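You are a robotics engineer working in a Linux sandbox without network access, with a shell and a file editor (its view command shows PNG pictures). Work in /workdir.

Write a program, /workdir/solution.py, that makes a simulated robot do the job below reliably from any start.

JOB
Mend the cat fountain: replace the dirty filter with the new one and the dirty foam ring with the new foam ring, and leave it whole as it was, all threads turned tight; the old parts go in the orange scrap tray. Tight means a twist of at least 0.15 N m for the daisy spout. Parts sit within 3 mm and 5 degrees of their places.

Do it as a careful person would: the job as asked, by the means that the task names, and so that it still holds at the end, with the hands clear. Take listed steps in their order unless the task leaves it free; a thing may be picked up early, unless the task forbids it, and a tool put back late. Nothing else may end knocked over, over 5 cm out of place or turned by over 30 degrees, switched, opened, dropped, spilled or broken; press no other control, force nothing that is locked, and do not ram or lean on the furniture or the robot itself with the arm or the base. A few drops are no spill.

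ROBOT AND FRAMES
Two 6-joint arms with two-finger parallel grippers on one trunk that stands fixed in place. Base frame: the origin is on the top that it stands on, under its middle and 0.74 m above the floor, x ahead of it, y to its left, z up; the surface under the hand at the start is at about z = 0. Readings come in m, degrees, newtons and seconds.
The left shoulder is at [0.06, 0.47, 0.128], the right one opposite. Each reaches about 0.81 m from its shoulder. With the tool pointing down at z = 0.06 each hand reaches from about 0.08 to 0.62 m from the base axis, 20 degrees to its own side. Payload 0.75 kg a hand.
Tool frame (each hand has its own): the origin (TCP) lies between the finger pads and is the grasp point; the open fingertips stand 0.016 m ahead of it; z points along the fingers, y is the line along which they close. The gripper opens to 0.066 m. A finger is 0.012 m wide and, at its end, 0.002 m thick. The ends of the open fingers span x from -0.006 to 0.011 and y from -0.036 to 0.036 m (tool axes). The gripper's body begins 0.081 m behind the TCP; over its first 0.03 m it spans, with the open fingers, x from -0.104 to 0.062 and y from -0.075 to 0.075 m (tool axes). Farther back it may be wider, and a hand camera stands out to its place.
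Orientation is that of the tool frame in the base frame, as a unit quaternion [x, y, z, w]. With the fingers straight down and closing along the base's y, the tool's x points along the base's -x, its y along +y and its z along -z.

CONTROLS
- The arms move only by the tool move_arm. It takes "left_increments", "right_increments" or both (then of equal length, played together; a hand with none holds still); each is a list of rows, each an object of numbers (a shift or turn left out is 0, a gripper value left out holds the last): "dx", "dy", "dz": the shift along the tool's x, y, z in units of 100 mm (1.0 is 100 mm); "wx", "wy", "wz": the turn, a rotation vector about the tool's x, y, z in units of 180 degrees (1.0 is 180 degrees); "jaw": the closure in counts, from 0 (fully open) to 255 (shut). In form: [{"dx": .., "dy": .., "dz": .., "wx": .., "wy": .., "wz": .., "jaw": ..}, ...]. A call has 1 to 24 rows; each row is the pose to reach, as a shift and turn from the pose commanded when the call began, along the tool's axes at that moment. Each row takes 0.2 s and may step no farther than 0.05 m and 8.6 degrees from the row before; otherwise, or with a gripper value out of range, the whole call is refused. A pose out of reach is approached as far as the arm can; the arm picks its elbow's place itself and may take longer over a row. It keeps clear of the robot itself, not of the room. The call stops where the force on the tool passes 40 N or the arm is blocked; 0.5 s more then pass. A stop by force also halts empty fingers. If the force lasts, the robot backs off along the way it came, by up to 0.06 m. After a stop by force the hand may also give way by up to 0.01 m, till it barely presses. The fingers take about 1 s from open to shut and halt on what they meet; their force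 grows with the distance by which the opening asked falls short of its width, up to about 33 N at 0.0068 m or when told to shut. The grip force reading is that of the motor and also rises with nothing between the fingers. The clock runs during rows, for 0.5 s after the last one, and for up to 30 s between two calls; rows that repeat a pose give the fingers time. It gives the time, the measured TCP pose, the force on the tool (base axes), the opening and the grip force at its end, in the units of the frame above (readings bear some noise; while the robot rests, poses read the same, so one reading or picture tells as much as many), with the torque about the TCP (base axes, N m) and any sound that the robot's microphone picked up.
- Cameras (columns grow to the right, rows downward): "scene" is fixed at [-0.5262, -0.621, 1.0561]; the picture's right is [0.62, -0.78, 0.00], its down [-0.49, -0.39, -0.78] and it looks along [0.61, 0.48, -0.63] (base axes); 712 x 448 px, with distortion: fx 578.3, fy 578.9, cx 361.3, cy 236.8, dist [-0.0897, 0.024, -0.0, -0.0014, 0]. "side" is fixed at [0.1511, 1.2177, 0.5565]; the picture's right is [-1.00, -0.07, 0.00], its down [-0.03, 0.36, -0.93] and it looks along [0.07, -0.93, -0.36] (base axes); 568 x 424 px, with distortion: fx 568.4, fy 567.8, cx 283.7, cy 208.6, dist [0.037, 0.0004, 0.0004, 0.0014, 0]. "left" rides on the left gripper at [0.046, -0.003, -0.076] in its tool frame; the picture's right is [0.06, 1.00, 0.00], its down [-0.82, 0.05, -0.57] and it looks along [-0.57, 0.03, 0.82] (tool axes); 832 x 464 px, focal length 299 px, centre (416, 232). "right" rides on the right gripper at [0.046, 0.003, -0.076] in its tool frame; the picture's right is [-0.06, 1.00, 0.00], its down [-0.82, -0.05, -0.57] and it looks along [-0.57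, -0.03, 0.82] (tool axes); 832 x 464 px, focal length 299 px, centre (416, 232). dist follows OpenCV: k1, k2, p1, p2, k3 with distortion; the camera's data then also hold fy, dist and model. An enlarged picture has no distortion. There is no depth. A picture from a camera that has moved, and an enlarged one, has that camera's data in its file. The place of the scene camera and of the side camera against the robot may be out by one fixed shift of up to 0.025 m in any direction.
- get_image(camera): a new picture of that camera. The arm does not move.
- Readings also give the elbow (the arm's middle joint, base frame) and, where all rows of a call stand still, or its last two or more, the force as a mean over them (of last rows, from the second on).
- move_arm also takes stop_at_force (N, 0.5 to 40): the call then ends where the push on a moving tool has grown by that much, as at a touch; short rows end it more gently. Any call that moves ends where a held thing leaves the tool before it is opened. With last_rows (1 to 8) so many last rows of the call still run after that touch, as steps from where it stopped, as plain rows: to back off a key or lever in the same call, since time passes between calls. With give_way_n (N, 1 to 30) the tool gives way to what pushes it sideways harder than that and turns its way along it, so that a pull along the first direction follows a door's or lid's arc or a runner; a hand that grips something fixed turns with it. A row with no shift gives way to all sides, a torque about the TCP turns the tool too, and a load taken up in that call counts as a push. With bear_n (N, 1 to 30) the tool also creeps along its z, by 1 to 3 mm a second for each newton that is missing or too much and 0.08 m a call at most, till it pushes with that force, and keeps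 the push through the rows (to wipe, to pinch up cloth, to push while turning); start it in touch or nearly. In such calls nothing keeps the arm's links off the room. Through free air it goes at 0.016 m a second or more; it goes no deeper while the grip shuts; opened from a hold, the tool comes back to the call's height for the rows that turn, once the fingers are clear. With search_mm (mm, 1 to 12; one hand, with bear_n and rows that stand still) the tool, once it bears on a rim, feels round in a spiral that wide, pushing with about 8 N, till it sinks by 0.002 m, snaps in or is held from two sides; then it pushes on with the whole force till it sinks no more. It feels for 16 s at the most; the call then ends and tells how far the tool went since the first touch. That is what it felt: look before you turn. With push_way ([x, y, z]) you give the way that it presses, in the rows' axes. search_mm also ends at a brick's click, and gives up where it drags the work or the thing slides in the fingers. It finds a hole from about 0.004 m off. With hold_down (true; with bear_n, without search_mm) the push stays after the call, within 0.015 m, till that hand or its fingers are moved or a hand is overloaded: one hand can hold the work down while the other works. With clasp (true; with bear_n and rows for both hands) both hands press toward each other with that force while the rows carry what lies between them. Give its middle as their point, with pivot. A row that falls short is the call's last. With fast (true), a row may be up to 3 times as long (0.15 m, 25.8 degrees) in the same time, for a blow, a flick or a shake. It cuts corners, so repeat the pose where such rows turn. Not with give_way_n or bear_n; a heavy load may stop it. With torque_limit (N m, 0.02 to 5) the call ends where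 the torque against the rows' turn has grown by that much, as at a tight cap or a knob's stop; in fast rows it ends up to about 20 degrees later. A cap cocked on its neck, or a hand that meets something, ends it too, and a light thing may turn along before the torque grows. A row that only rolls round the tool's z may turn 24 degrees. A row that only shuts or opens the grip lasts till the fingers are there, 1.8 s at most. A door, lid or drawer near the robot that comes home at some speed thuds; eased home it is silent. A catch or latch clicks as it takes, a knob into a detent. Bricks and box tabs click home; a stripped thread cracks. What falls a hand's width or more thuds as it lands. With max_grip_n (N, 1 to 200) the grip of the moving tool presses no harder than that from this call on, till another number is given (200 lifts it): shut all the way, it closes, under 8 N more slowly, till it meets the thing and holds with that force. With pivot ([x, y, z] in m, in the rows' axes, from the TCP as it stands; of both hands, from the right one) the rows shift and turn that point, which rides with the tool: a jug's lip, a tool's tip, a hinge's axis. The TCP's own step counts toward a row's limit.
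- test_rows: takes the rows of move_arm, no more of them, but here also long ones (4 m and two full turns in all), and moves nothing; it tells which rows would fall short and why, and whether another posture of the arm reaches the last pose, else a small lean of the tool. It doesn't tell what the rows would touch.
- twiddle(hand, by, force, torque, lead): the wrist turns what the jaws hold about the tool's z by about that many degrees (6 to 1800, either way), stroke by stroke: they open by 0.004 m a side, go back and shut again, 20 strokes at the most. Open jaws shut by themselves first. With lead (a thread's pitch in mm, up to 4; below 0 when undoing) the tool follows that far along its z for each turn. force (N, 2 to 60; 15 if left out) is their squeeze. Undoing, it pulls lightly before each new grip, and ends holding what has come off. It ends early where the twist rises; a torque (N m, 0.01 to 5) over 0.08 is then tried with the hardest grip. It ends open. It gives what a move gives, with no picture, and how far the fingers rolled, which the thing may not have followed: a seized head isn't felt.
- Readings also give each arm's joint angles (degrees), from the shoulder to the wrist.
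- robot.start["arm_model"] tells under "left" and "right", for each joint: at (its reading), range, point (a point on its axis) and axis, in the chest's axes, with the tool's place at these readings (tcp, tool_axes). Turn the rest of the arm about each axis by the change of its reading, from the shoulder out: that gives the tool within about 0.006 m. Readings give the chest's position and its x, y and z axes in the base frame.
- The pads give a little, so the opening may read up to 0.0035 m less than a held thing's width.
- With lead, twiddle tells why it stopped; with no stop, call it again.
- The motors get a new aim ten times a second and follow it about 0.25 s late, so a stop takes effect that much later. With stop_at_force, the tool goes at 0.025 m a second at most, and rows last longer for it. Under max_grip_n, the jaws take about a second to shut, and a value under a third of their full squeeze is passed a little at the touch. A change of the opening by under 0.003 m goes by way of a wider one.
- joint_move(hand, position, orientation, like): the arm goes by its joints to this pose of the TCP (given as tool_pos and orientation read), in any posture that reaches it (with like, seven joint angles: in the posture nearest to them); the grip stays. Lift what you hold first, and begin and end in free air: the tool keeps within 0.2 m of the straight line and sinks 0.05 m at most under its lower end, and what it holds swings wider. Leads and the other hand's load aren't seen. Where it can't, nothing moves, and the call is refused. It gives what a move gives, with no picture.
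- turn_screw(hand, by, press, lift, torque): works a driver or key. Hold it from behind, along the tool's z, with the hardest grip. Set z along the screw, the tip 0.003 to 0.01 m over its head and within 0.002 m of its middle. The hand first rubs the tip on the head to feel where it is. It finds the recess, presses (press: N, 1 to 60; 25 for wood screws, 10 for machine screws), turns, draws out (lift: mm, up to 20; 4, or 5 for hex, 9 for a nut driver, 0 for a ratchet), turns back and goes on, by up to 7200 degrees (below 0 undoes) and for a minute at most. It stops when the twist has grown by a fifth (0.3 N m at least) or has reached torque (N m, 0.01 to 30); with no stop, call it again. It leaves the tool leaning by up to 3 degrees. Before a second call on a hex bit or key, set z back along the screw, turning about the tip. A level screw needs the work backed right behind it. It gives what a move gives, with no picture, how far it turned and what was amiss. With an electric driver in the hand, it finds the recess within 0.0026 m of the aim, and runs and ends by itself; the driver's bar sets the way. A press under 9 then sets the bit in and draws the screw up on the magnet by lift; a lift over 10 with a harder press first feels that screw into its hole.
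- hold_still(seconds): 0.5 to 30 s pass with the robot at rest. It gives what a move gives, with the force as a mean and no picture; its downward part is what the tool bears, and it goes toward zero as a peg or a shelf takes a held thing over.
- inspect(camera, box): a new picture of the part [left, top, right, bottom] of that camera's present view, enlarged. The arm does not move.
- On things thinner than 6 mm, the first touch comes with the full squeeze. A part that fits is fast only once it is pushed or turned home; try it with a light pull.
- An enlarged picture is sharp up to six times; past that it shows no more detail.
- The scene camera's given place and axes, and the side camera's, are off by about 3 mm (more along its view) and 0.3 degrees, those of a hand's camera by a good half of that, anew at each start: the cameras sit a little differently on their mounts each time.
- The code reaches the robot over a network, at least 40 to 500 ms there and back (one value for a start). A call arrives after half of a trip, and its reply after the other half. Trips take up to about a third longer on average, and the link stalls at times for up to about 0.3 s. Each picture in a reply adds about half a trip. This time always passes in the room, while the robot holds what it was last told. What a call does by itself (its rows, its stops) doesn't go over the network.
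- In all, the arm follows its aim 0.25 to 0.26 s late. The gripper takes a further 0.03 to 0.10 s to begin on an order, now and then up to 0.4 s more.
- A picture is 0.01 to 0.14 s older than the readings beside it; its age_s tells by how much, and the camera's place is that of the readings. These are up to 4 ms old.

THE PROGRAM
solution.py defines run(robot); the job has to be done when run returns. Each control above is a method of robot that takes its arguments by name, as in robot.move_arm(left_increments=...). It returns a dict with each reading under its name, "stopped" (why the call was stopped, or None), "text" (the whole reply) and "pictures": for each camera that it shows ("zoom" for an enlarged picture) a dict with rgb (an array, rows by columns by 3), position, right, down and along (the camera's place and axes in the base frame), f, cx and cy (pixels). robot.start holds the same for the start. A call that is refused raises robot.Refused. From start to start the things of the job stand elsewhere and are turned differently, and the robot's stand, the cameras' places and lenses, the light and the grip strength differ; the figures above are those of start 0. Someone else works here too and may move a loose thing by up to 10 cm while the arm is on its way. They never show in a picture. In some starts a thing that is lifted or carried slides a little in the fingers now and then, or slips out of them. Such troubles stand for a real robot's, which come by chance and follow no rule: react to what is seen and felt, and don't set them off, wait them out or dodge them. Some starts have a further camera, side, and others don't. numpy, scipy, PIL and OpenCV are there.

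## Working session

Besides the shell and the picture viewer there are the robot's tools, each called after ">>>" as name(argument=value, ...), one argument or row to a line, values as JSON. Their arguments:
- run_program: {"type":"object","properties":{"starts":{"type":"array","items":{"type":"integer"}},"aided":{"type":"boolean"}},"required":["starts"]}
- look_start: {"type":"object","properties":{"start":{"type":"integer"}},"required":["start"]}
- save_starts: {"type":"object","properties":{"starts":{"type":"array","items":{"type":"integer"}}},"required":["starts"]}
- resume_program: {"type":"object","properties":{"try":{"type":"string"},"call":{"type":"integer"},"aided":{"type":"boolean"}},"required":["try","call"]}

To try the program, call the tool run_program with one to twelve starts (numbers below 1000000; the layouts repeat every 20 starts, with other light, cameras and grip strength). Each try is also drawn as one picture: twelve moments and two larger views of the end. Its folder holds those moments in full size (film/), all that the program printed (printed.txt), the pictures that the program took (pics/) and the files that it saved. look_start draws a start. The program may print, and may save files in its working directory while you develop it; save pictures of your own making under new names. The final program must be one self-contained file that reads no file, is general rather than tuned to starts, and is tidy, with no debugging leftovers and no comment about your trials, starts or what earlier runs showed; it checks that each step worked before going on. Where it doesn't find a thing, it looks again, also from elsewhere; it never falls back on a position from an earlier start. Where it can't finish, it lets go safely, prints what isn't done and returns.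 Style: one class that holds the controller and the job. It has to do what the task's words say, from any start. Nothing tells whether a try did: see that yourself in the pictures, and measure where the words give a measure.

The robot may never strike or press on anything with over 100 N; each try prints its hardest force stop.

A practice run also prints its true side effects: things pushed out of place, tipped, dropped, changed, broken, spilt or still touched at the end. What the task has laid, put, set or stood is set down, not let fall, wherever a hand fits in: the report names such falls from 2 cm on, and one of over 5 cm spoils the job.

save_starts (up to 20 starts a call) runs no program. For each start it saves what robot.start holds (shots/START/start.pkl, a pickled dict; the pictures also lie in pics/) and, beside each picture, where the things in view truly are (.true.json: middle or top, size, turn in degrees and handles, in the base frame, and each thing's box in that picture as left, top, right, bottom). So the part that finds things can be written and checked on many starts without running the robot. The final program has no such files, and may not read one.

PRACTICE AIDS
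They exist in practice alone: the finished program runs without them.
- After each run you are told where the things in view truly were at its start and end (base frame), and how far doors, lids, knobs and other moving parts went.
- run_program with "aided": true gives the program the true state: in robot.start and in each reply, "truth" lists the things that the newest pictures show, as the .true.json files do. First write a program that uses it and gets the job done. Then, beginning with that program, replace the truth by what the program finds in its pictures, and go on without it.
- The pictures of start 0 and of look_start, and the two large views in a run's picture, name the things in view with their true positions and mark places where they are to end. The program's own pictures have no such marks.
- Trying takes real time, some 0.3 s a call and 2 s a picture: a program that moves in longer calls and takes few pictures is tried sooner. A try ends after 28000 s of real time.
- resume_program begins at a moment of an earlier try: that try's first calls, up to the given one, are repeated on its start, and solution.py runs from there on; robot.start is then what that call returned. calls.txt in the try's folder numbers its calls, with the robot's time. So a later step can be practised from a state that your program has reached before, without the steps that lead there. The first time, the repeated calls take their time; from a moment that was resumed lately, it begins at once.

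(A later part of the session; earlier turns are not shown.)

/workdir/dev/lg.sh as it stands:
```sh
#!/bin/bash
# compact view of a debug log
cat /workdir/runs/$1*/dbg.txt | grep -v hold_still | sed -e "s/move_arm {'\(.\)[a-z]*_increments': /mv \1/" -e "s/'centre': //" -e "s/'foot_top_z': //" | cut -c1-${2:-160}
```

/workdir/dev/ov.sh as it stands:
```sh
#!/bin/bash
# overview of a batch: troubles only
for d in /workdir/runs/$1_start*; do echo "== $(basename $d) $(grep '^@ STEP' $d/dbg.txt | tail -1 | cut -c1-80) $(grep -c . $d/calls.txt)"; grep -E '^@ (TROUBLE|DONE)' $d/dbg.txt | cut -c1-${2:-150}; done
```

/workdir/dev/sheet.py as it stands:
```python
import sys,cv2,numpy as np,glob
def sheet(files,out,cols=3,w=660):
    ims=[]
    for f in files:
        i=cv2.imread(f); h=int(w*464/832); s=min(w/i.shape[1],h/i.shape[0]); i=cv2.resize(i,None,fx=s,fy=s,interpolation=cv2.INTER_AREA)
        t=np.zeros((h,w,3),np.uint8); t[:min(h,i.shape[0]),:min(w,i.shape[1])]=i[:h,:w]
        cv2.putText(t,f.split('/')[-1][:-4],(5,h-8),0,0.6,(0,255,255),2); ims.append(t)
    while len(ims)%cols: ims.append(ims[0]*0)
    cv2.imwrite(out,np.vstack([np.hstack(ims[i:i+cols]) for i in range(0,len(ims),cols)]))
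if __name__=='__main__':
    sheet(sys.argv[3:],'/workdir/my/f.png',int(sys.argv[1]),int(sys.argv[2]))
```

>>> run_program(
  starts=[412,413,414,415,417,418,419,422,426,428,435,442],
  aided=true,
)

```text
start 412: the program ran to its end; ended at 1195 s after 915 calls; force stops 0; side effects: none; picture: runs/045_start412/film.png
truly, at the start (base frame, m): cat fountain middle [0.309, 0.245, 0.047], turned -52.0 degrees; new filter middle [0.25, 0.352, 0.007], turned -96.0 degrees; drinking dish middle [0.309, 0.245, 0.084], turned -52.0 degrees; daisy spout middle [0.309, 0.245, 0.111], turned -52.0 degrees; orange scrap tray top [0.31, -0.21, 0.004], turned -90.0 degrees; watering can middle [0.69, -0.41, 0.106], turned -90.0 degrees; orange scrap tray middle [0.31, -0.21, 0.013], turned -90.0 degrees
truly, at the end (base frame, m): cat fountain middle [0.307, 0.247, 0.047], turned -40.0 degrees; new filter middle [0.306, 0.247, 0.055], turned -79.0 degrees; drinking dish middle [0.307, 0.247, 0.084], turned -39.0 degrees; daisy spout middle [0.307, 0.247, 0.111], turned 171.0 degrees; dirty filter middle [0.313, -0.179, 0.011], turned -47.0 degrees; dirty foam ring middle [0.315, -0.241, 0.013], turned 173.0 degrees; orange scrap tray top [0.31, -0.21, 0.004], turned -90.0 degrees; orange scrap tray middle [0.31, -0.21, 0.013], turned -90.0 degrees

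start 413: the program ran to its end; ended at 1096 s after 828 calls; force stops 0; side effects: none; picture: runs/045_start413/film.png
truly, at the start (base frame, m): cat fountain middle [0.084, 0.247, 0.047], turned -83.0 degrees; new foam ring middle [0.282, 0.007, 0.009], turned -7.0 degrees; new filter middle [0.134, 0.297, 0.015], turned -58.0 degrees; drinking dish middle [0.084, 0.247, 0.084], turned -83.0 degrees; daisy spout middle [0.084, 0.247, 0.111], turned -83.0 degrees; orange scrap tray top [0.228, -0.109, 0.004], turned -117.0 degrees; watering can middle [0.54, -0.51, 0.106], turned -90.0 degrees; small scrubbing brush middle [0.529, 0.453, 0.042], turned -75.0 degrees; orange scrap tray middle [0.228, -0.109, 0.013], turned -117.0 degrees
truly, at the end (base frame, m): cat fountain middle [0.086, 0.251, 0.047], turned -82.0 degrees; new foam ring middle [0.085, 0.251, 0.039], turned 54.0 degrees; new filter middle [0.085, 0.251, 0.055], turned 17.0 degrees; drinking dish middle [0.086, 0.251, 0.084], turned -83.0 degrees; daisy spout middle [0.086, 0.251, 0.111], turned 135.0 degrees; dirty filter middle [0.242, -0.08, 0.011], turned -147.0 degrees; dirty foam ring middle [0.212, -0.141, 0.013], turned 147.0 degrees; orange scrap tray top [0.228, -0.11, 0.004], turned -117.0 degrees; watering can middle [0.54, -0.51, 0.106], turned -90.0 degrees; small scrubbing brush middle [0.529, 0.453, 0.042], turned -75.0 degrees

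start 414: the program ran to its end; ended at 1331 s after 852 calls; force stops 0; side effects: none; picture: runs/045_start414/film.png
truly, at the start (base frame, m): cat fountain middle [0.416, 0.06, 0.047], turned -107.0 degrees; new foam ring middle [0.287, 0.198, 0.009], turned -91.0 degrees; new filter middle [0.288, 0.298, 0.007], turned -91.0 degrees; drinking dish middle [0.416, 0.06, 0.084], turned -107.0 degrees; daisy spout middle [0.416, 0.06, 0.111], turned -107.0 degrees; orange scrap tray top [0.31, -0.26, 0.004], turned -90.0 degrees; orange scrap tray middle [0.31, -0.26, 0.013], turned -90.0 degrees; leaflet middle [0.653, 0.101, 0.133], turned -90.0 degrees
truly, at the end (base frame, m): cat fountain middle [0.405, 0.067, 0.047], turned -120.0 degrees; new foam ring middle [0.405, 0.067, 0.039], turned -113.0 degrees; new filter middle [0.405, 0.067, 0.055], turned -112.0 degrees; drinking dish middle [0.405, 0.067, 0.084], turned -112.0 degrees; daisy spout middle [0.405, 0.067, 0.111], turned 86.0 degrees; dirty filter middle [0.314, -0.223, 0.011], turned -118.0 degrees; dirty foam ring middle [0.314, -0.292, 0.013], turned -106.0 degrees; orange scrap tray top [0.31, -0.26, 0.004], turned -90.0 degrees; orange scrap tray middle [0.31, -0.26, 0.013], turned -90.0 degrees
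Trying again: the new foam ring is no longer under the hand.

start 415: the program ran to its end; ended at 1144 s after 877 calls; force stops 0; side effects: none; picture: runs/045_start415/film.png
truly, at the start (base frame, m): cat fountain middle [0.273, 0.137, 0.047], turned -143.0 degrees; new foam ring middle [0.307, 0.266, 0.009], turned -99.0 degrees; new filter middle [0.323, 0.364, 0.007], turned -99.0 degrees; drinking dish middle [0.273, 0.137, 0.084], turned -143.0 degrees; daisy spout middle [0.273, 0.137, 0.111], turned -143.0 degrees; orange scrap tray top [0.26, -0.21, 0.004], turned -90.0 degrees; watering can middle [0.64, -0.41, 0.106], turned -90.0 degrees; orange scrap tray middle [0.26, -0.21, 0.013], turned -90.0 degrees; small scrubbing brush middle [0.629, 0.553, 0.042], turned -75.0 degrees; leaflet middle [0.593, 0.011, 0.133], turned -81.0 degrees
truly, at the end (base frame, m): cat fountain middle [0.272, 0.14, 0.047], turned -144.0 degrees; new foam ring middle [0.273, 0.141, 0.039], turned 150.0 degrees; new filter middle [0.272, 0.14, 0.055], turned 174.0 degrees; drinking dish middle [0.273, 0.141, 0.084], turned -144.0 degrees; daisy spout middle [0.272, 0.14, 0.111], turned 67.0 degrees; dirty filter middle [0.267, -0.178, 0.011], turned -122.0 degrees; dirty foam ring middle [0.264, -0.241, 0.013], turned 76.0 degrees; orange scrap tray top [0.263, -0.208, 0.004], turned -90.0 degrees; orange scrap tray middle [0.263, -0.208, 0.013], turned -90.0 degrees; watering can middle [0.64, -0.41, 0.106], turned -90.0 degrees; small scrubbing brush middle [0.629, 0.553, 0.042], turned -75.0 degrees
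Trying again: the new filter has left the left hand.

start 417: the program ran to its end; ended at 1205 s after 966 calls; force stops 0; side effects: none; picture: runs/045_start417/film.png
truly, at the start (base frame, m): cat fountain middle [0.29, 0.15, 0.047], turned -26.0 degrees; new filter middle [0.223, 0.208, 0.015], turned -87.0 degrees; drinking dish middle [0.29, 0.15, 0.084], turned -26.0 degrees; daisy spout middle [0.29, 0.15, 0.111], turned -26.0 degrees; orange scrap tray top [0.26, -0.26, 0.004], turned -90.0 degrees; watering can middle [0.64, -0.46, 0.106], turned -90.0 degrees; orange scrap tray middle [0.26, -0.26, 0.013], turned -90.0 degrees; leaflet middle [0.612, 0.037, 0.133], turned -89.0 degrees
truly, at the end (base frame, m): cat fountain middle [0.289, 0.155, 0.047], turned -27.0 degrees; new filter middle [0.289, 0.155, 0.055], turned -47.0 degrees; drinking dish middle [0.289, 0.154, 0.084], turned -29.0 degrees; daisy spout middle [0.289, 0.155, 0.111], turned -180.0 degrees; dirty filter middle [0.263, -0.224, 0.011], turned 7.0 degrees; dirty foam ring middle [0.265, -0.29, 0.013], turned -135.0 degrees; orange scrap tray top [0.26, -0.26, 0.004], turned -90.0 degrees; orange scrap tray middle [0.26, -0.26, 0.013], turned -90.0 degrees; watering can middle [0.64, -0.46, 0.106], turned -90.0 degrees; small scrubbing brush middle [0.629, 0.503, 0.042], turned -75.0 degrees

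start 418: the program ran to its end; ended at 1353 s after 900 calls; force stops 0; side effects: none; picture: runs/045_start418/film.png
truly, at the start (base frame, m): cat fountain middle [0.181, 0.192, 0.047], turned -132.0 degrees; new foam ring middle [0.269, 0.344, 0.009], turned -82.0 degrees; new filter middle [0.254, 0.443, 0.007], turned -82.0 degrees; drinking dish middle [0.181, 0.192, 0.084], turned -132.0 degrees; daisy spout middle [0.181, 0.192, 0.111], turned -132.0 degrees; orange scrap tray top [0.31, -0.16, 0.004], turned -90.0 degrees; watering can middle [0.69, -0.36, 0.106], turned -90.0 degrees; orange scrap tray middle [0.31, -0.16, 0.013], turned -90.0 degrees; leaflet middle [0.566, 0.197, 0.133], turned -111.0 degrees
truly, at the end (base frame, m): cat fountain middle [0.187, 0.19, 0.047], turned -134.0 degrees; new foam ring middle [0.188, 0.19, 0.039], turned -57.0 degrees; new filter middle [0.188, 0.19, 0.055], turned -98.0 degrees; drinking dish middle [0.187, 0.19, 0.084], turned -137.0 degrees; daisy spout middle [0.187, 0.19, 0.111], turned 76.0 degrees; dirty filter middle [0.312, -0.126, 0.011], turned 111.0 degrees; dirty foam ring middle [0.312, -0.193, 0.013], turned -70.0 degrees; orange scrap tray top [0.309, -0.161, 0.004], turned -90.0 degrees; orange scrap tray middle [0.309, -0.161, 0.013], turned -90.0 degrees; leaflet middle [0.566, 0.197, 0.133], turned -111.0 degrees

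start 419: the program ran to its end; ended at 1216 s after 795 calls; force stops 0; side effects: none; picture: runs/045_start419/film.png
truly, at the start (base frame, m): cat fountain middle [0.197, -0.046, 0.047], turned -110.0 degrees; new foam ring middle [0.298, 0.17, 0.009], turned -101.0 degrees; new filter middle [0.318, 0.268, 0.007], turned -101.0 degrees; drinking dish middle [0.197, -0.046, 0.084], turned -110.0 degrees; daisy spout middle [0.197, -0.046, 0.111], turned -110.0 degrees; orange scrap tray top [0.26, -0.31, 0.004], turned -90.0 degrees; orange scrap tray middle [0.26, -0.31, 0.013], turned -90.0 degrees; leaflet middle [0.525, 0.069, 0.133], turned -78.0 degrees
truly, at the end (base frame, m): cat fountain middle [0.197, -0.046, 0.047], turned -110.0 degrees; new foam ring middle [0.197, -0.046, 0.039], turned -53.0 degrees; new filter middle [0.197, -0.047, 0.055], turned 0.0 degrees; filter cage middle [0.197, -0.047, 0.057], turned -111.0 degrees; drinking dish middle [0.197, -0.046, 0.084], turned -110.0 degrees; daisy spout middle [0.197, -0.046, 0.111], turned 95.0 degrees; dirty filter middle [0.259, -0.276, 0.011], turned -58.0 degrees; dirty foam ring middle [0.263, -0.343, 0.013], turned -89.0 degrees; orange scrap tray top [0.26, -0.31, 0.004], turned -90.0 degrees; orange scrap tray middle [0.26, -0.31, 0.013], turned -90.0 degrees; watering can middle [0.64, -0.51, 0.106], turned -90.0 degrees

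start 422: the program ran to its end; ended at 1018 s after 745 calls; force stops 0; side effects: none; picture: runs/045_start422/film.png
truly, at the start (base frame, m): cat fountain middle [0.257, -0.133, 0.047], turned 51.0 degrees; new foam ring middle [0.139, -0.084, 0.009], turned 96.0 degrees; new filter middle [0.146, -0.185, 0.007], turned 96.0 degrees; drinking dish middle [0.257, -0.133, 0.084], turned 51.0 degrees; daisy spout middle [0.257, -0.133, 0.111], turned 51.0 degrees; orange scrap tray top [0.119, 0.163, 0.004], turned -160.0 degrees
truly, at the end (base frame, m): cat fountain middle [0.255, -0.134, 0.047], turned 47.0 degrees; new foam ring middle [0.255, -0.133, 0.039], turned 162.0 degrees; new filter middle [0.255, -0.134, 0.055], turned 125.0 degrees; filter cage middle [0.255, -0.134, 0.057], turned 46.0 degrees; drinking dish middle [0.255, -0.133, 0.084], turned 46.0 degrees; daisy spout middle [0.255, -0.134, 0.111], turned -85.0 degrees; dirty filter middle [0.153, 0.178, 0.011], turned 89.0 degrees; dirty foam ring middle [0.089, 0.153, 0.013], turned 38.0 degrees; orange scrap tray top [0.123, 0.167, 0.004], turned -160.0 degrees; orange scrap tray middle [0.123, 0.167, 0.013], turned -160.0 degrees

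start 426: the program ran to its end; ended at 1210 s after 854 calls; force stops 0; side effects: none; picture: runs/045_start426/film.png
truly, at the start (base frame, m): cat fountain middle [0.195, 0.025, 0.047], turned -37.0 degrees; new foam ring middle [0.126, 0.18, 0.009], turned -112.0 degrees; new filter middle [0.156, 0.236, 0.007], turned -89.0 degrees; drinking dish middle [0.195, 0.025, 0.084], turned -37.0 degrees; daisy spout middle [0.195, 0.025, 0.111], turned -37.0 degrees; orange scrap tray top [0.21, -0.26, 0.004], turned -90.0 degrees; leaflet middle [0.486, -0.015, 0.133], turned -77.0 degrees; orange scrap tray middle [0.21, -0.26, 0.013], turned -90.0 degrees
truly, at the end (base frame, m): cat fountain middle [0.185, 0.031, 0.047], turned -36.0 degrees; new foam ring middle [0.184, 0.031, 0.039], turned -106.0 degrees; new filter middle [0.184, 0.031, 0.055], turned -63.0 degrees; drinking dish middle [0.184, 0.031, 0.084], turned -33.0 degrees; daisy spout middle [0.185, 0.031, 0.111], turned 176.0 degrees; dirty filter middle [0.216, -0.226, 0.011], turned 19.0 degrees; dirty foam ring middle [0.213, -0.291, 0.013], turned -12.0 degrees; orange scrap tray top [0.21, -0.259, 0.004], turned -90.0 degrees; orange scrap tray middle [0.21, -0.259, 0.013], turned -90.0 degrees; watering can middle [0.59, -0.46, 0.106], turned -90.0 degrees; small scrubbing brush middle [0.579, 0.503, 0.042], turned -75.0 degrees
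Trying again: the new filter has left the left hand.

start 428: the program ran to its end; ended at 1614 s after 977 calls; force stops 0; side effects: none; picture: runs/045_start428/film.png
truly, at the start (base frame, m): cat fountain middle [0.186, 0.092, 0.047], turned -65.0 degrees; new foam ring middle [0.097, 0.083, 0.017], turned -102.0 degrees; new filter middle [0.092, 0.184, 0.007], turned -88.0 degrees; drinking dish middle [0.186, 0.092, 0.084], turned -65.0 degrees; daisy spout middle [0.186, 0.092, 0.111], turned -65.0 degrees; orange scrap tray top [0.31, -0.116, 0.004], turned -178.0 degrees; watering can middle [0.59, -0.56, 0.106], turned -90.0 degrees; leaflet middle [0.573, -0.157, 0.133], turned -93.0 degrees; small scrubbing brush middle [0.579, 0.403, 0.042], turned -75.0 degrees; orange scrap tray middle [0.31, -0.116, 0.013], turned -178.0 degrees
truly, at the end (base frame, m): cat fountain middle [0.177, 0.08, 0.047], turned -63.0 degrees; new foam ring middle [0.084, 0.067, 0.053], turned -98.0 degrees; new filter middle [0.092, 0.184, 0.007], turned -88.0 degrees; filter cage middle [0.363, 0.067, 0.022], turned -61.0 degrees; drinking dish middle [0.321, 0.294, 0.02], turned -61.0 degrees; daisy spout middle [0.423, 0.154, 0.03], turned -159.0 degrees; dirty filter middle [0.28, -0.124, 0.011], turned 82.0 degrees; dirty foam ring middle [0.349, -0.12, 0.013], turned -101.0 degrees; orange scrap tray top [0.314, -0.12, 0.004], turned -178.0 degrees; orange scrap tray middle [0.314, -0.12, 0.013], turned -178.0 degrees; watering can middle [0.59, -0.56, 0.106], turned -90.0 degrees; leaflet middle [0.573, -0.157, 0.133], turned -93.0 degrees; small scrubbing brush middle [0.579, 0.403, 0.042], turned -75.0 degrees
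Trying again: the fingers missed the new foam ring.
Trying again: the fingers missed the new foam ring.
Trying again: the fingers missed the new foam ring.
Trying again: the fingers missed the new foam ring.
Trying again: the fingers missed the new foam ring.
Trying again: the fingers missed the new foam ring.
Trying again: the fingers missed the new foam ring.
failed put on the new foam ring Trouble('the new foam ring does not stay in one place')

start 435: the program ran to its end; ended at 1152 s after 905 calls; force stops 0; side effects: none; picture: runs/045_start435/film.png
truly, at the start (base frame, m): cat fountain middle [0.273, 0.137, 0.047], turned -143.0 degrees; new foam ring middle [0.307, 0.266, 0.009], turned -99.0 degrees; new filter middle [0.323, 0.364, 0.007], turned -99.0 degrees; drinking dish middle [0.273, 0.137, 0.084], turned -143.0 degrees; daisy spout middle [0.273, 0.137, 0.111], turned -143.0 degrees; orange scrap tray top [0.26, -0.21, 0.004], turned -90.0 degrees; watering can middle [0.64, -0.41, 0.106], turned -90.0 degrees; orange scrap tray middle [0.26, -0.21, 0.013], turned -90.0 degrees; small scrubbing brush middle [0.629, 0.553, 0.042], turned -75.0 degrees
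truly, at the end (base frame, m): cat fountain middle [0.277, 0.139, 0.047], turned -142.0 degrees; new foam ring middle [0.277, 0.14, 0.039], turned -33.0 degrees; new filter middle [0.277, 0.14, 0.055], turned 169.0 degrees; drinking dish middle [0.277, 0.139, 0.084], turned -141.0 degrees; daisy spout middle [0.277, 0.139, 0.111], turned 78.0 degrees; dirty filter middle [0.265, -0.174, 0.011], turned -140.0 degrees; dirty foam ring middle [0.266, -0.242, 0.013], turned -178.0 degrees; orange scrap tray top [0.263, -0.21, 0.004], turned -91.0 degrees; orange scrap tray middle [0.263, -0.21, 0.013], turned -91.0 degrees; watering can middle [0.64, -0.41, 0.106], turned -90.0 degrees; small scrubbing brush middle [0.629, 0.553, 0.042], turned -75.0 degrees
Trying again: the cage is no longer under the hand.

start 442: the program ran to its end; ended at 1217 s after 776 calls; force stops 0; side effects: none; picture: runs/045_start442/film.png
truly, at the start (base frame, m): cat fountain middle [0.257, -0.133, 0.047], turned 51.0 degrees; new foam ring middle [0.139, -0.084, 0.009], turned 96.0 degrees; new filter middle [0.146, -0.185, 0.007], turned 96.0 degrees; drinking dish middle [0.257, -0.133, 0.084], turned 51.0 degrees; daisy spout middle [0.257, -0.133, 0.111], turned 51.0 degrees; orange scrap tray top [0.119, 0.163, 0.004], turned -160.0 degrees
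truly, at the end (base frame, m): cat fountain middle [0.257, -0.131, 0.047], turned 48.0 degrees; new foam ring middle [0.257, -0.131, 0.039], turned 42.0 degrees; new filter middle [0.257, -0.132, 0.055], turned 124.0 degrees; filter cage middle [0.256, -0.131, 0.057], turned 47.0 degrees; drinking dish middle [0.257, -0.131, 0.084], turned 48.0 degrees; daisy spout middle [0.257, -0.131, 0.111], turned -91.0 degrees; dirty filter middle [0.147, 0.17, 0.011], turned 90.0 degrees; dirty foam ring middle [0.081, 0.149, 0.013], turned -39.0 degrees; orange scrap tray top [0.117, 0.161, 0.004], turned -160.0 degrees; orange scrap tray middle [0.117, 0.161, 0.013], turned -160.0 degrees
Trying again: the new foam ring is no longer under the hand.
```

```bash
cd /workdir; dev/ov.sh 045 | grep -v DONE | grep -B1 TROUBLE | cut -c1-140; dev/lg.sh 045_start428 190 | sed -n '/^@ STEP 8/,$p' | grep -E "~ see|easiest|TROUBLE|^> |max_grip_n': 15|pull" | head -60
```

```text
== 045_start414 @ STEP 12 put on the daisy spout #711 t=1086 cpu=32 14:18 852
@ TROUBLE in approach #467 Trouble('the new foam ring is no longer under the hand')
== 045_start415 @ STEP 12 put on the daisy spout #770 t=971 cpu=32 14:17 877
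@ TROUBLE in pick #590 Trouble('the new filter has left the left hand')
--
== 045_start426 @ STEP 12 put on the daisy spout #723 t=1004 cpu=31 14:18 854
@ TROUBLE in pick #525 Trouble('the new filter has left the left hand')
== 045_start428 @ STEP 8 put on the new foam ring #405 t=670 cpu=25 14:14 977
@ TROUBLE in pick #448 Trouble('the fingers missed the new foam ring')
@ TROUBLE in pick #483 Trouble('the fingers missed the new foam ring')
@ TROUBLE in pick #516 Trouble('the fingers missed the new foam ring')
@ TROUBLE in pick #549 Trouble('the fingers missed the new foam ring')
@ TROUBLE in pick #658 Trouble('the fingers missed the new foam ring')
@ TROUBLE in pick #707 Trouble('the fingers missed the new foam ring')
@ TROUBLE in pick #755 Trouble('the fingers missed the new foam ring')
@ TROUBLE in approach #977 Trouble('the new foam ring does not stay in one place')
== 045_start435 @ STEP 12 put on the daisy spout #794 t=972 cpu=34 14:18 905
@ TROUBLE in approach #666 Trouble('the cage is no longer under the hand')
== 045_start442 @ STEP 12 put on the daisy spout #661 t=1010 cpu=30 14:17 776
@ TROUBLE in approach #413 Trouble('the new foam ring is no longer under the hand')
> pick left new foam ring t=670
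> approach left new foam ring t=670
  easiest left new foam ring [251. 143.  56.] yaw -218 z [-0.27  0.21 -0.94] crowd 3.56
  ~ see True bowl [183.7  89.8   0. ] lean 0.0 err [-1.3 -1.2  0. ] true tilt 0 yaw -62.0
  ~ see True new foam ring [244.6 160.8  35.5] lean 87.8 err [151.6  83.8   5.5] true tilt 6 yaw -97.0
  easiest left new foam ring [240. 153.  58.] yaw -34 z [ 0.  0. -1.] crowd 3.56
  ~ see True bowl [183.  89.   0.] lean 0.0 err [-2. -2.  0.] true tilt 0 yaw -62.0
  ~ see True new foam ring [236.4 164.9  40.1] lean 86.7 err [143.4  87.9  10.1] true tilt 6 yaw -97.0
  easiest left new foam ring [231. 158.  63.] yaw -36 z [ 0.  0. -1.] crowd 3.56
  ~ see True bowl [183.1  89.    0. ] lean 0.0 err [-1.9 -2.   0. ] true tilt 0 yaw -62.0
  ~ see True new foam ring [236.7 164.8  42.9] lean 86.3 err [143.7  87.8  12.9] true tilt 6 yaw -97.0
  ~ see True new foam ring [239.4 163.3  43. ] lean 87.6 err [146.4  86.3  13. ] true tilt 6 yaw -97.0
  % pull 6.5
#447 t=737 mv l2, 'max_grip_n': 15} p [235.1 158.3  64.6] tilt [0.3 0.1] yaw -37 F [-0.6, 5.6, 5.0] Mz -0.19 gap 8.3 19.4 
@ TROUBLE in pick #448 Trouble('the fingers missed the new foam ring')
> search bowl t=743
  ~ see True bowl [180.6  86.7   0. ] lean 0.0 err [-2.4 -1.3  0. ] true tilt 0 yaw -62.0
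> pick left new foam ring t=747
> approach left new foam ring t=747
  easiest left new foam ring [234. 156.  66.] yaw -39 z [ 0.  0. -1.] crowd 1.13
  ~ see True bowl [180.6  85.5   0. ] lean 0.0 err [-2.4 -2.5  0. ] true tilt 0 yaw -62.0
  ~ see True new foam ring [235.9 159.9  43.5] lean 85.3 err [144.9  85.9  12.5] true tilt 6 yaw -97.0
  ~ see True new foam ring [236.9 159.1  44.2] lean 85.1 err [145.9  85.1  13.2] true tilt 6 yaw -97.0
  % pull 8.2
#482 t=788 mv l2, 'max_grip_n': 15} p [234.5 156.   64.2] tilt [0.4 0.7] yaw -39 F [4.8, -0.7, 7.7] Mz -0.12 gap 8.4 19.4 
@ TROUBLE in pick #483 Trouble('the fingers missed the new foam ring')
> search bowl t=793
  ~ see True bowl [179.6  84.7   0. ] lean 0.0 err [-2.4 -1.3  0. ] true tilt 0 yaw -62.0
> pick left new foam ring t=798
> approach left new foam ring t=798
  easiest left new foam ring [231. 152.  66.] yaw -40 z [ 0.  0. -1.] crowd 2.72
  ~ see True bowl [179.9  83.9   0. ] lean 0.0 err [-2.1 -2.1  0. ] true tilt 0 yaw -62.0
  ~ see True new foam ring [237.  156.8  44.2] lean 84.8 err [147.   84.8  12.2] true tilt 6 yaw -97.0
  ~ see True new foam ring [237.4 156.3  45.2] lean 84.4 err [147.4  84.3  13.2] true tilt 6 yaw -97.0
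  % pull 8.4
#515 t=836 mv l2, 'max_grip_n': 15} p [235.  152.5  67.8] tilt [0.2 0.8] yaw -40 F [-2.6, 9.0, 2.9] Mz -0.1 gap 7.6 20.8 
@ TROUBLE in pick #516 Trouble('the fingers missed the new foam ring')
> search bowl t=841
  ~ see True bowl [178.5  82.8   0. ] lean 0.0 err [-2.5 -1.2  0. ] true tilt 0 yaw -62.0
> pick left new foam ring t=845
> approach left new foam ring t=845
  easiest left new foam ring [232. 150.  67.] yaw -41 z [ 0.  0. -1.] crowd 2.72
  ~ see True bowl [178.4  81.6   0. ] lean 0.0 err [-2.6 -2.4  0. ] true tilt 0 yaw -62.0
  ~ see True new foam ring [235.7 154.5  45.3] lean 84.9 err [147.7  84.5  11.3] true tilt 7 yaw -97.0
  ~ see True new foam ring [236.9 153.4  46.7] lean 84.1 err [148.9  83.4  12.7] true tilt 7 yaw -97.0
  % pull 6.8
#548 t=882 mv l2, 'max_grip_n': 15} p [233.2 150.4  66. ] tilt [0.1 0.6] yaw -41 F [2.5, 2.6, 6.8] Mz -0.07 gap 7.9 21.7 
@ TROUBLE in pick #549 Trouble('the fingers missed the new foam ring')
> search bowl t=887
  ~ see True bowl [176.8  80.5   0. ] lean 0.0 err [-2.2 -1.5  0. ] true tilt 0 yaw -62.0
> pick left new foam ring t=892
> approach left new foam ring t=892
  easiest left new foam ring [231. 147.  69.] yaw -42 z [ 0.  0. -1.] crowd 2.35
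  ~ see True bowl [177.   79.4   0. ] lean 0.0 err [-2.  -2.6  0. ] true tilt 0 yaw -62.0
  ~ see False new foam ring [236.9 153.4  46.7] lean 84.1 err [149.9  85.4  10.7] true tilt 7 yaw -97.0
> search new foam ring t=901
  ~ see False new foam ring [236.9 153.4  46.7] lean 84.1 err [149.9  85.4  10.7] true tilt 7 yaw -97.0
  ~ see True new foam ring [252.4 139.5  46. ] lean 84.4 err [165.4  71.5  10. ] true tilt 7 yaw -97.0
  easiest left new foam ring [246. 133.  68.] yaw -44 z [ 0.  0. -1.] crowd 1.68
  ~ see True bowl [176.6  79.8   0. ] lean 0.0 err [-2.4 -2.2  0. ] true tilt 0 yaw -62.0
```

```bash
cd /workdir; dev/lg.sh 045_start428 190 | sed -n '/^@ STEP 4/,/^@ STEP 5/p' | grep -v " mv " | head -40; N=$(dev/lg.sh 045_start428 190 | sed -n '/^@ STEP 4/,/^@ STEP 5/p' | grep look | sed 's/#\([0-9]*\) .*/\1/' | head -6); python dev/sheet.py 3 620 $(for n in $N; do echo runs/045_start428/v/$n.png; done)
```

```text
@ STEP 4 find the new parts #270 t=444 cpu=15 14:10
> search new foam ring t=444
#274 look left
  fit new foam ring 1 26 ('sup 0.82 n 28 like 0.97', [91.6, 75.4, 17.3], '10.8')
#277 look left
  fit new foam ring 1 26 ('sup 0.92 n 36 like 0.81', [92.5, 76.8, 20.9], '14.0')
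#280 look left
#283 look left
  fit new foam ring 1 26 ('sup 0.78 n 33 like 0.98', [90.6, 78.1, 20.1], '12.7')
  fit new foam ring 2 24 ('sup 0.54 n 50 like 0.53', [178.7, 178.5, 34.7], '88.2')
  fit new foam ring 2 24 ('sup 0.59 n 27 like 0.59', [227.7, 169.3, 34.3], '89.7')
  fit new foam ring 2 24 ('sup 0.52 n 40 like 0.95', [77.0, 97.6, 24.2], '85.3')
  fit new foam ring 2 24 ('sup 0.56 n 76 like 0.59', [277.3, 74.7, 26.9], '89.1')
  fit new foam ring 2 24 ('sup 0.64 n 37 like 0.94', [85.7, 74.0, 34.5], '89.0')
  fit new foam ring 2 24 ('sup 0.57 n 42 like 0.60', [252.6, 143.9, 36.6], '82.9')
  fit new foam ring 2 24 ('sup 0.76 n 39 like 0.55', [179.5, 177.6, 34.9], '87.5')
  fit new foam ring 2 24 ('sup 0.57 n 69 like 0.98', [87.8, 69.3, 32.4], '87.2')
  fit new foam ring 2 24 ('sup 0.73 n 67 like 0.48', [250.4, 154.8, 34.5], '87.6')
  fit new foam ring 2 24 ('sup 0.73 n 54 like 0.99', [86.1, 75.3, 33.4], '88.9')
  fit new foam ring 2 24 ('sup 0.53 n 85 like 0.53', [261.1, 156.7, 34.8], '87.6')
CHECKPOINT 283 find the new parts
@ STEP 5 scrap the dirty filter #283 t=469 cpu=20 14:11
```

View /workdir/my/f.png

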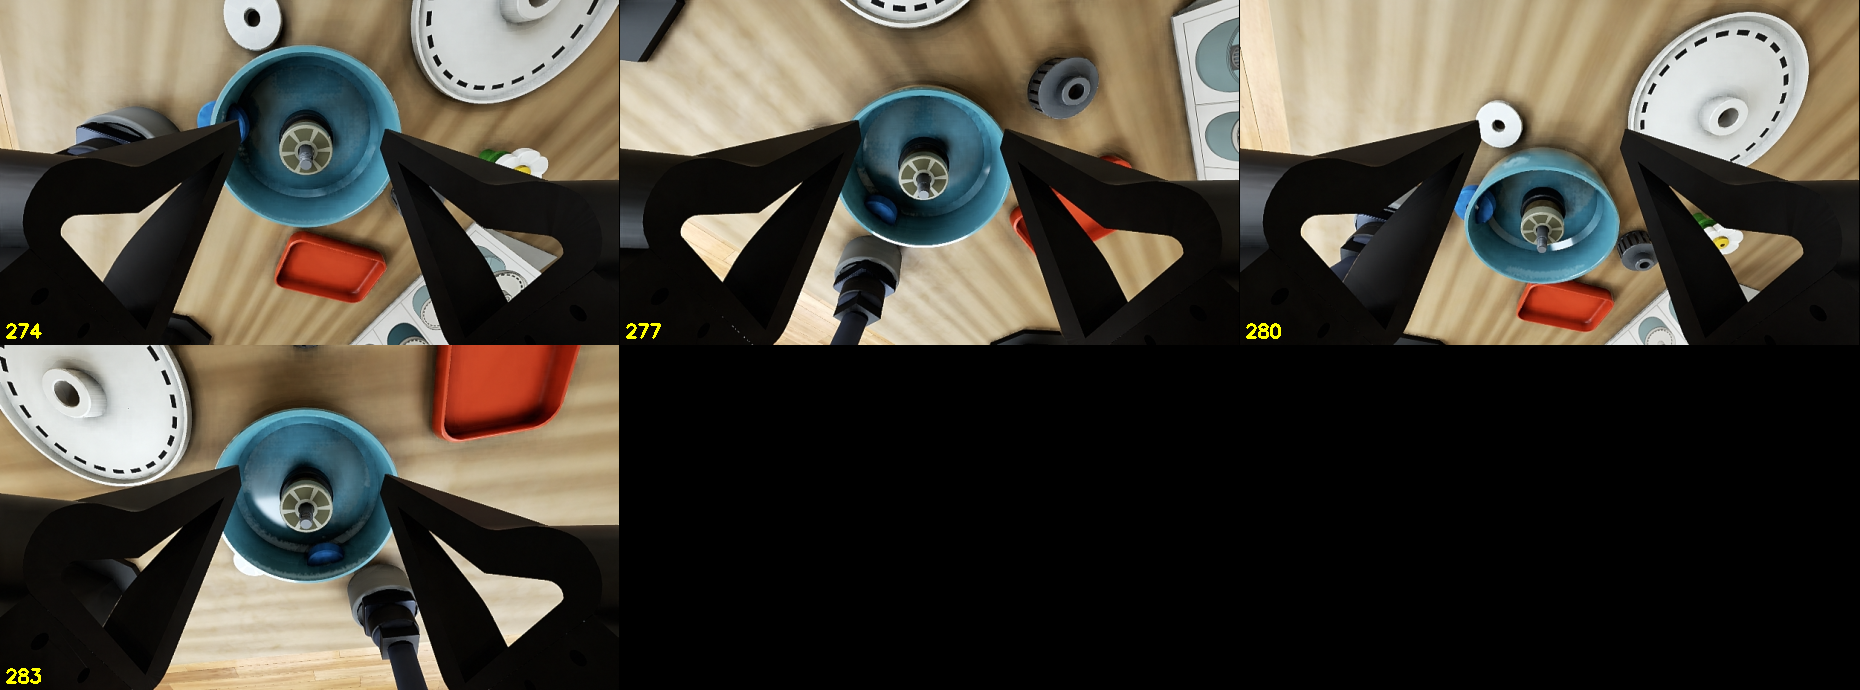

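```bash
cd /workdir; cat > dev/t40.py <<'E'
import glob,re,numpy as np,collections
D=collections.defaultdict(list)
for f in sorted(glob.glob('/workdir/runs/0[34]*/dbg.txt')):
    if int(f.split('/')[3][:3])<33: continue
    fits=[]
    for l in open(f):
        m=re.match(r"  fit (.*) (\d+) (\d+) \('sup ([\d.]+) n (\d+) like ([\d.]+)', \[(.*)\], '(.*)'\)",l)
        if m: fits.append((m[1],float(m[4]),int(m[5]),float(m[6]),np.array(m[7].split(','),float),float(m[8])))
        m=re.match(r"  ~ see True (.*) \[(.*?)\] lean ([\d.]+) err \[(.*?)\] true tilt (\d+)",l)
        if m and m[1]!='bowl':
            p=np.array(m[2].split(),float); e=np.linalg.norm(np.array(m[4].split(),float)[:2])
            for x in fits[::-1]:
                if x[0]==m[1] and np.abs(x[4]-p).max()<0.2: D[m[1],'toppled' if x[5]>50 else 'up','wrong' if e>45 else 'ok'].append(x[1:4]); break
            fits=[]
for k in sorted(D): print(k,len(D[k]),'sup',np.percentile(np.array(D[k])[:,0],[0,5,50,100]).round(2),'like',np.percentile(np.array(D[k])[:,2],[0,5,50,100]).round(2))
E
python dev/t40.py
```

```text
('cage', 'up', 'ok') 216 sup [0.69 0.75 0.82 0.89] like [0.56 0.71 0.9  1.  ]
('daisy spout', 'toppled', 'ok') 73 sup [0.51 0.56 0.63 0.83] like [0.72 0.75 0.92 1.  ]
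('daisy spout', 'up', 'ok') 382 sup [0.61 0.68 0.89 0.98] like [0.45 0.67 0.82 1.  ]
('dirty filter', 'up', 'ok') 120 sup [0.59 0.74 0.86 0.93] like [0.45 0.54 0.69 0.98]
('dirty foam ring', 'up', 'ok') 125 sup [0.7  0.75 0.83 0.93] like [0.82 0.87 0.96 1.  ]
('new filter', 'up', 'ok') 186 sup [0.51 0.76 0.85 0.96] like [0.75 0.85 0.96 1.  ]
('new foam ring', 'toppled', 'ok') 2 sup [0.83 0.83 0.84 0.84] like [0.82 0.82 0.86 0.89]
('new foam ring', 'toppled', 'wrong') 36 sup [0.51 0.52 0.61 0.83] like [0.22 0.29 0.53 0.59]
('new foam ring', 'up', 'ok') 232 sup [0.52 0.69 0.79 0.93] like [0.81 0.87 0.96 1.  ]
```

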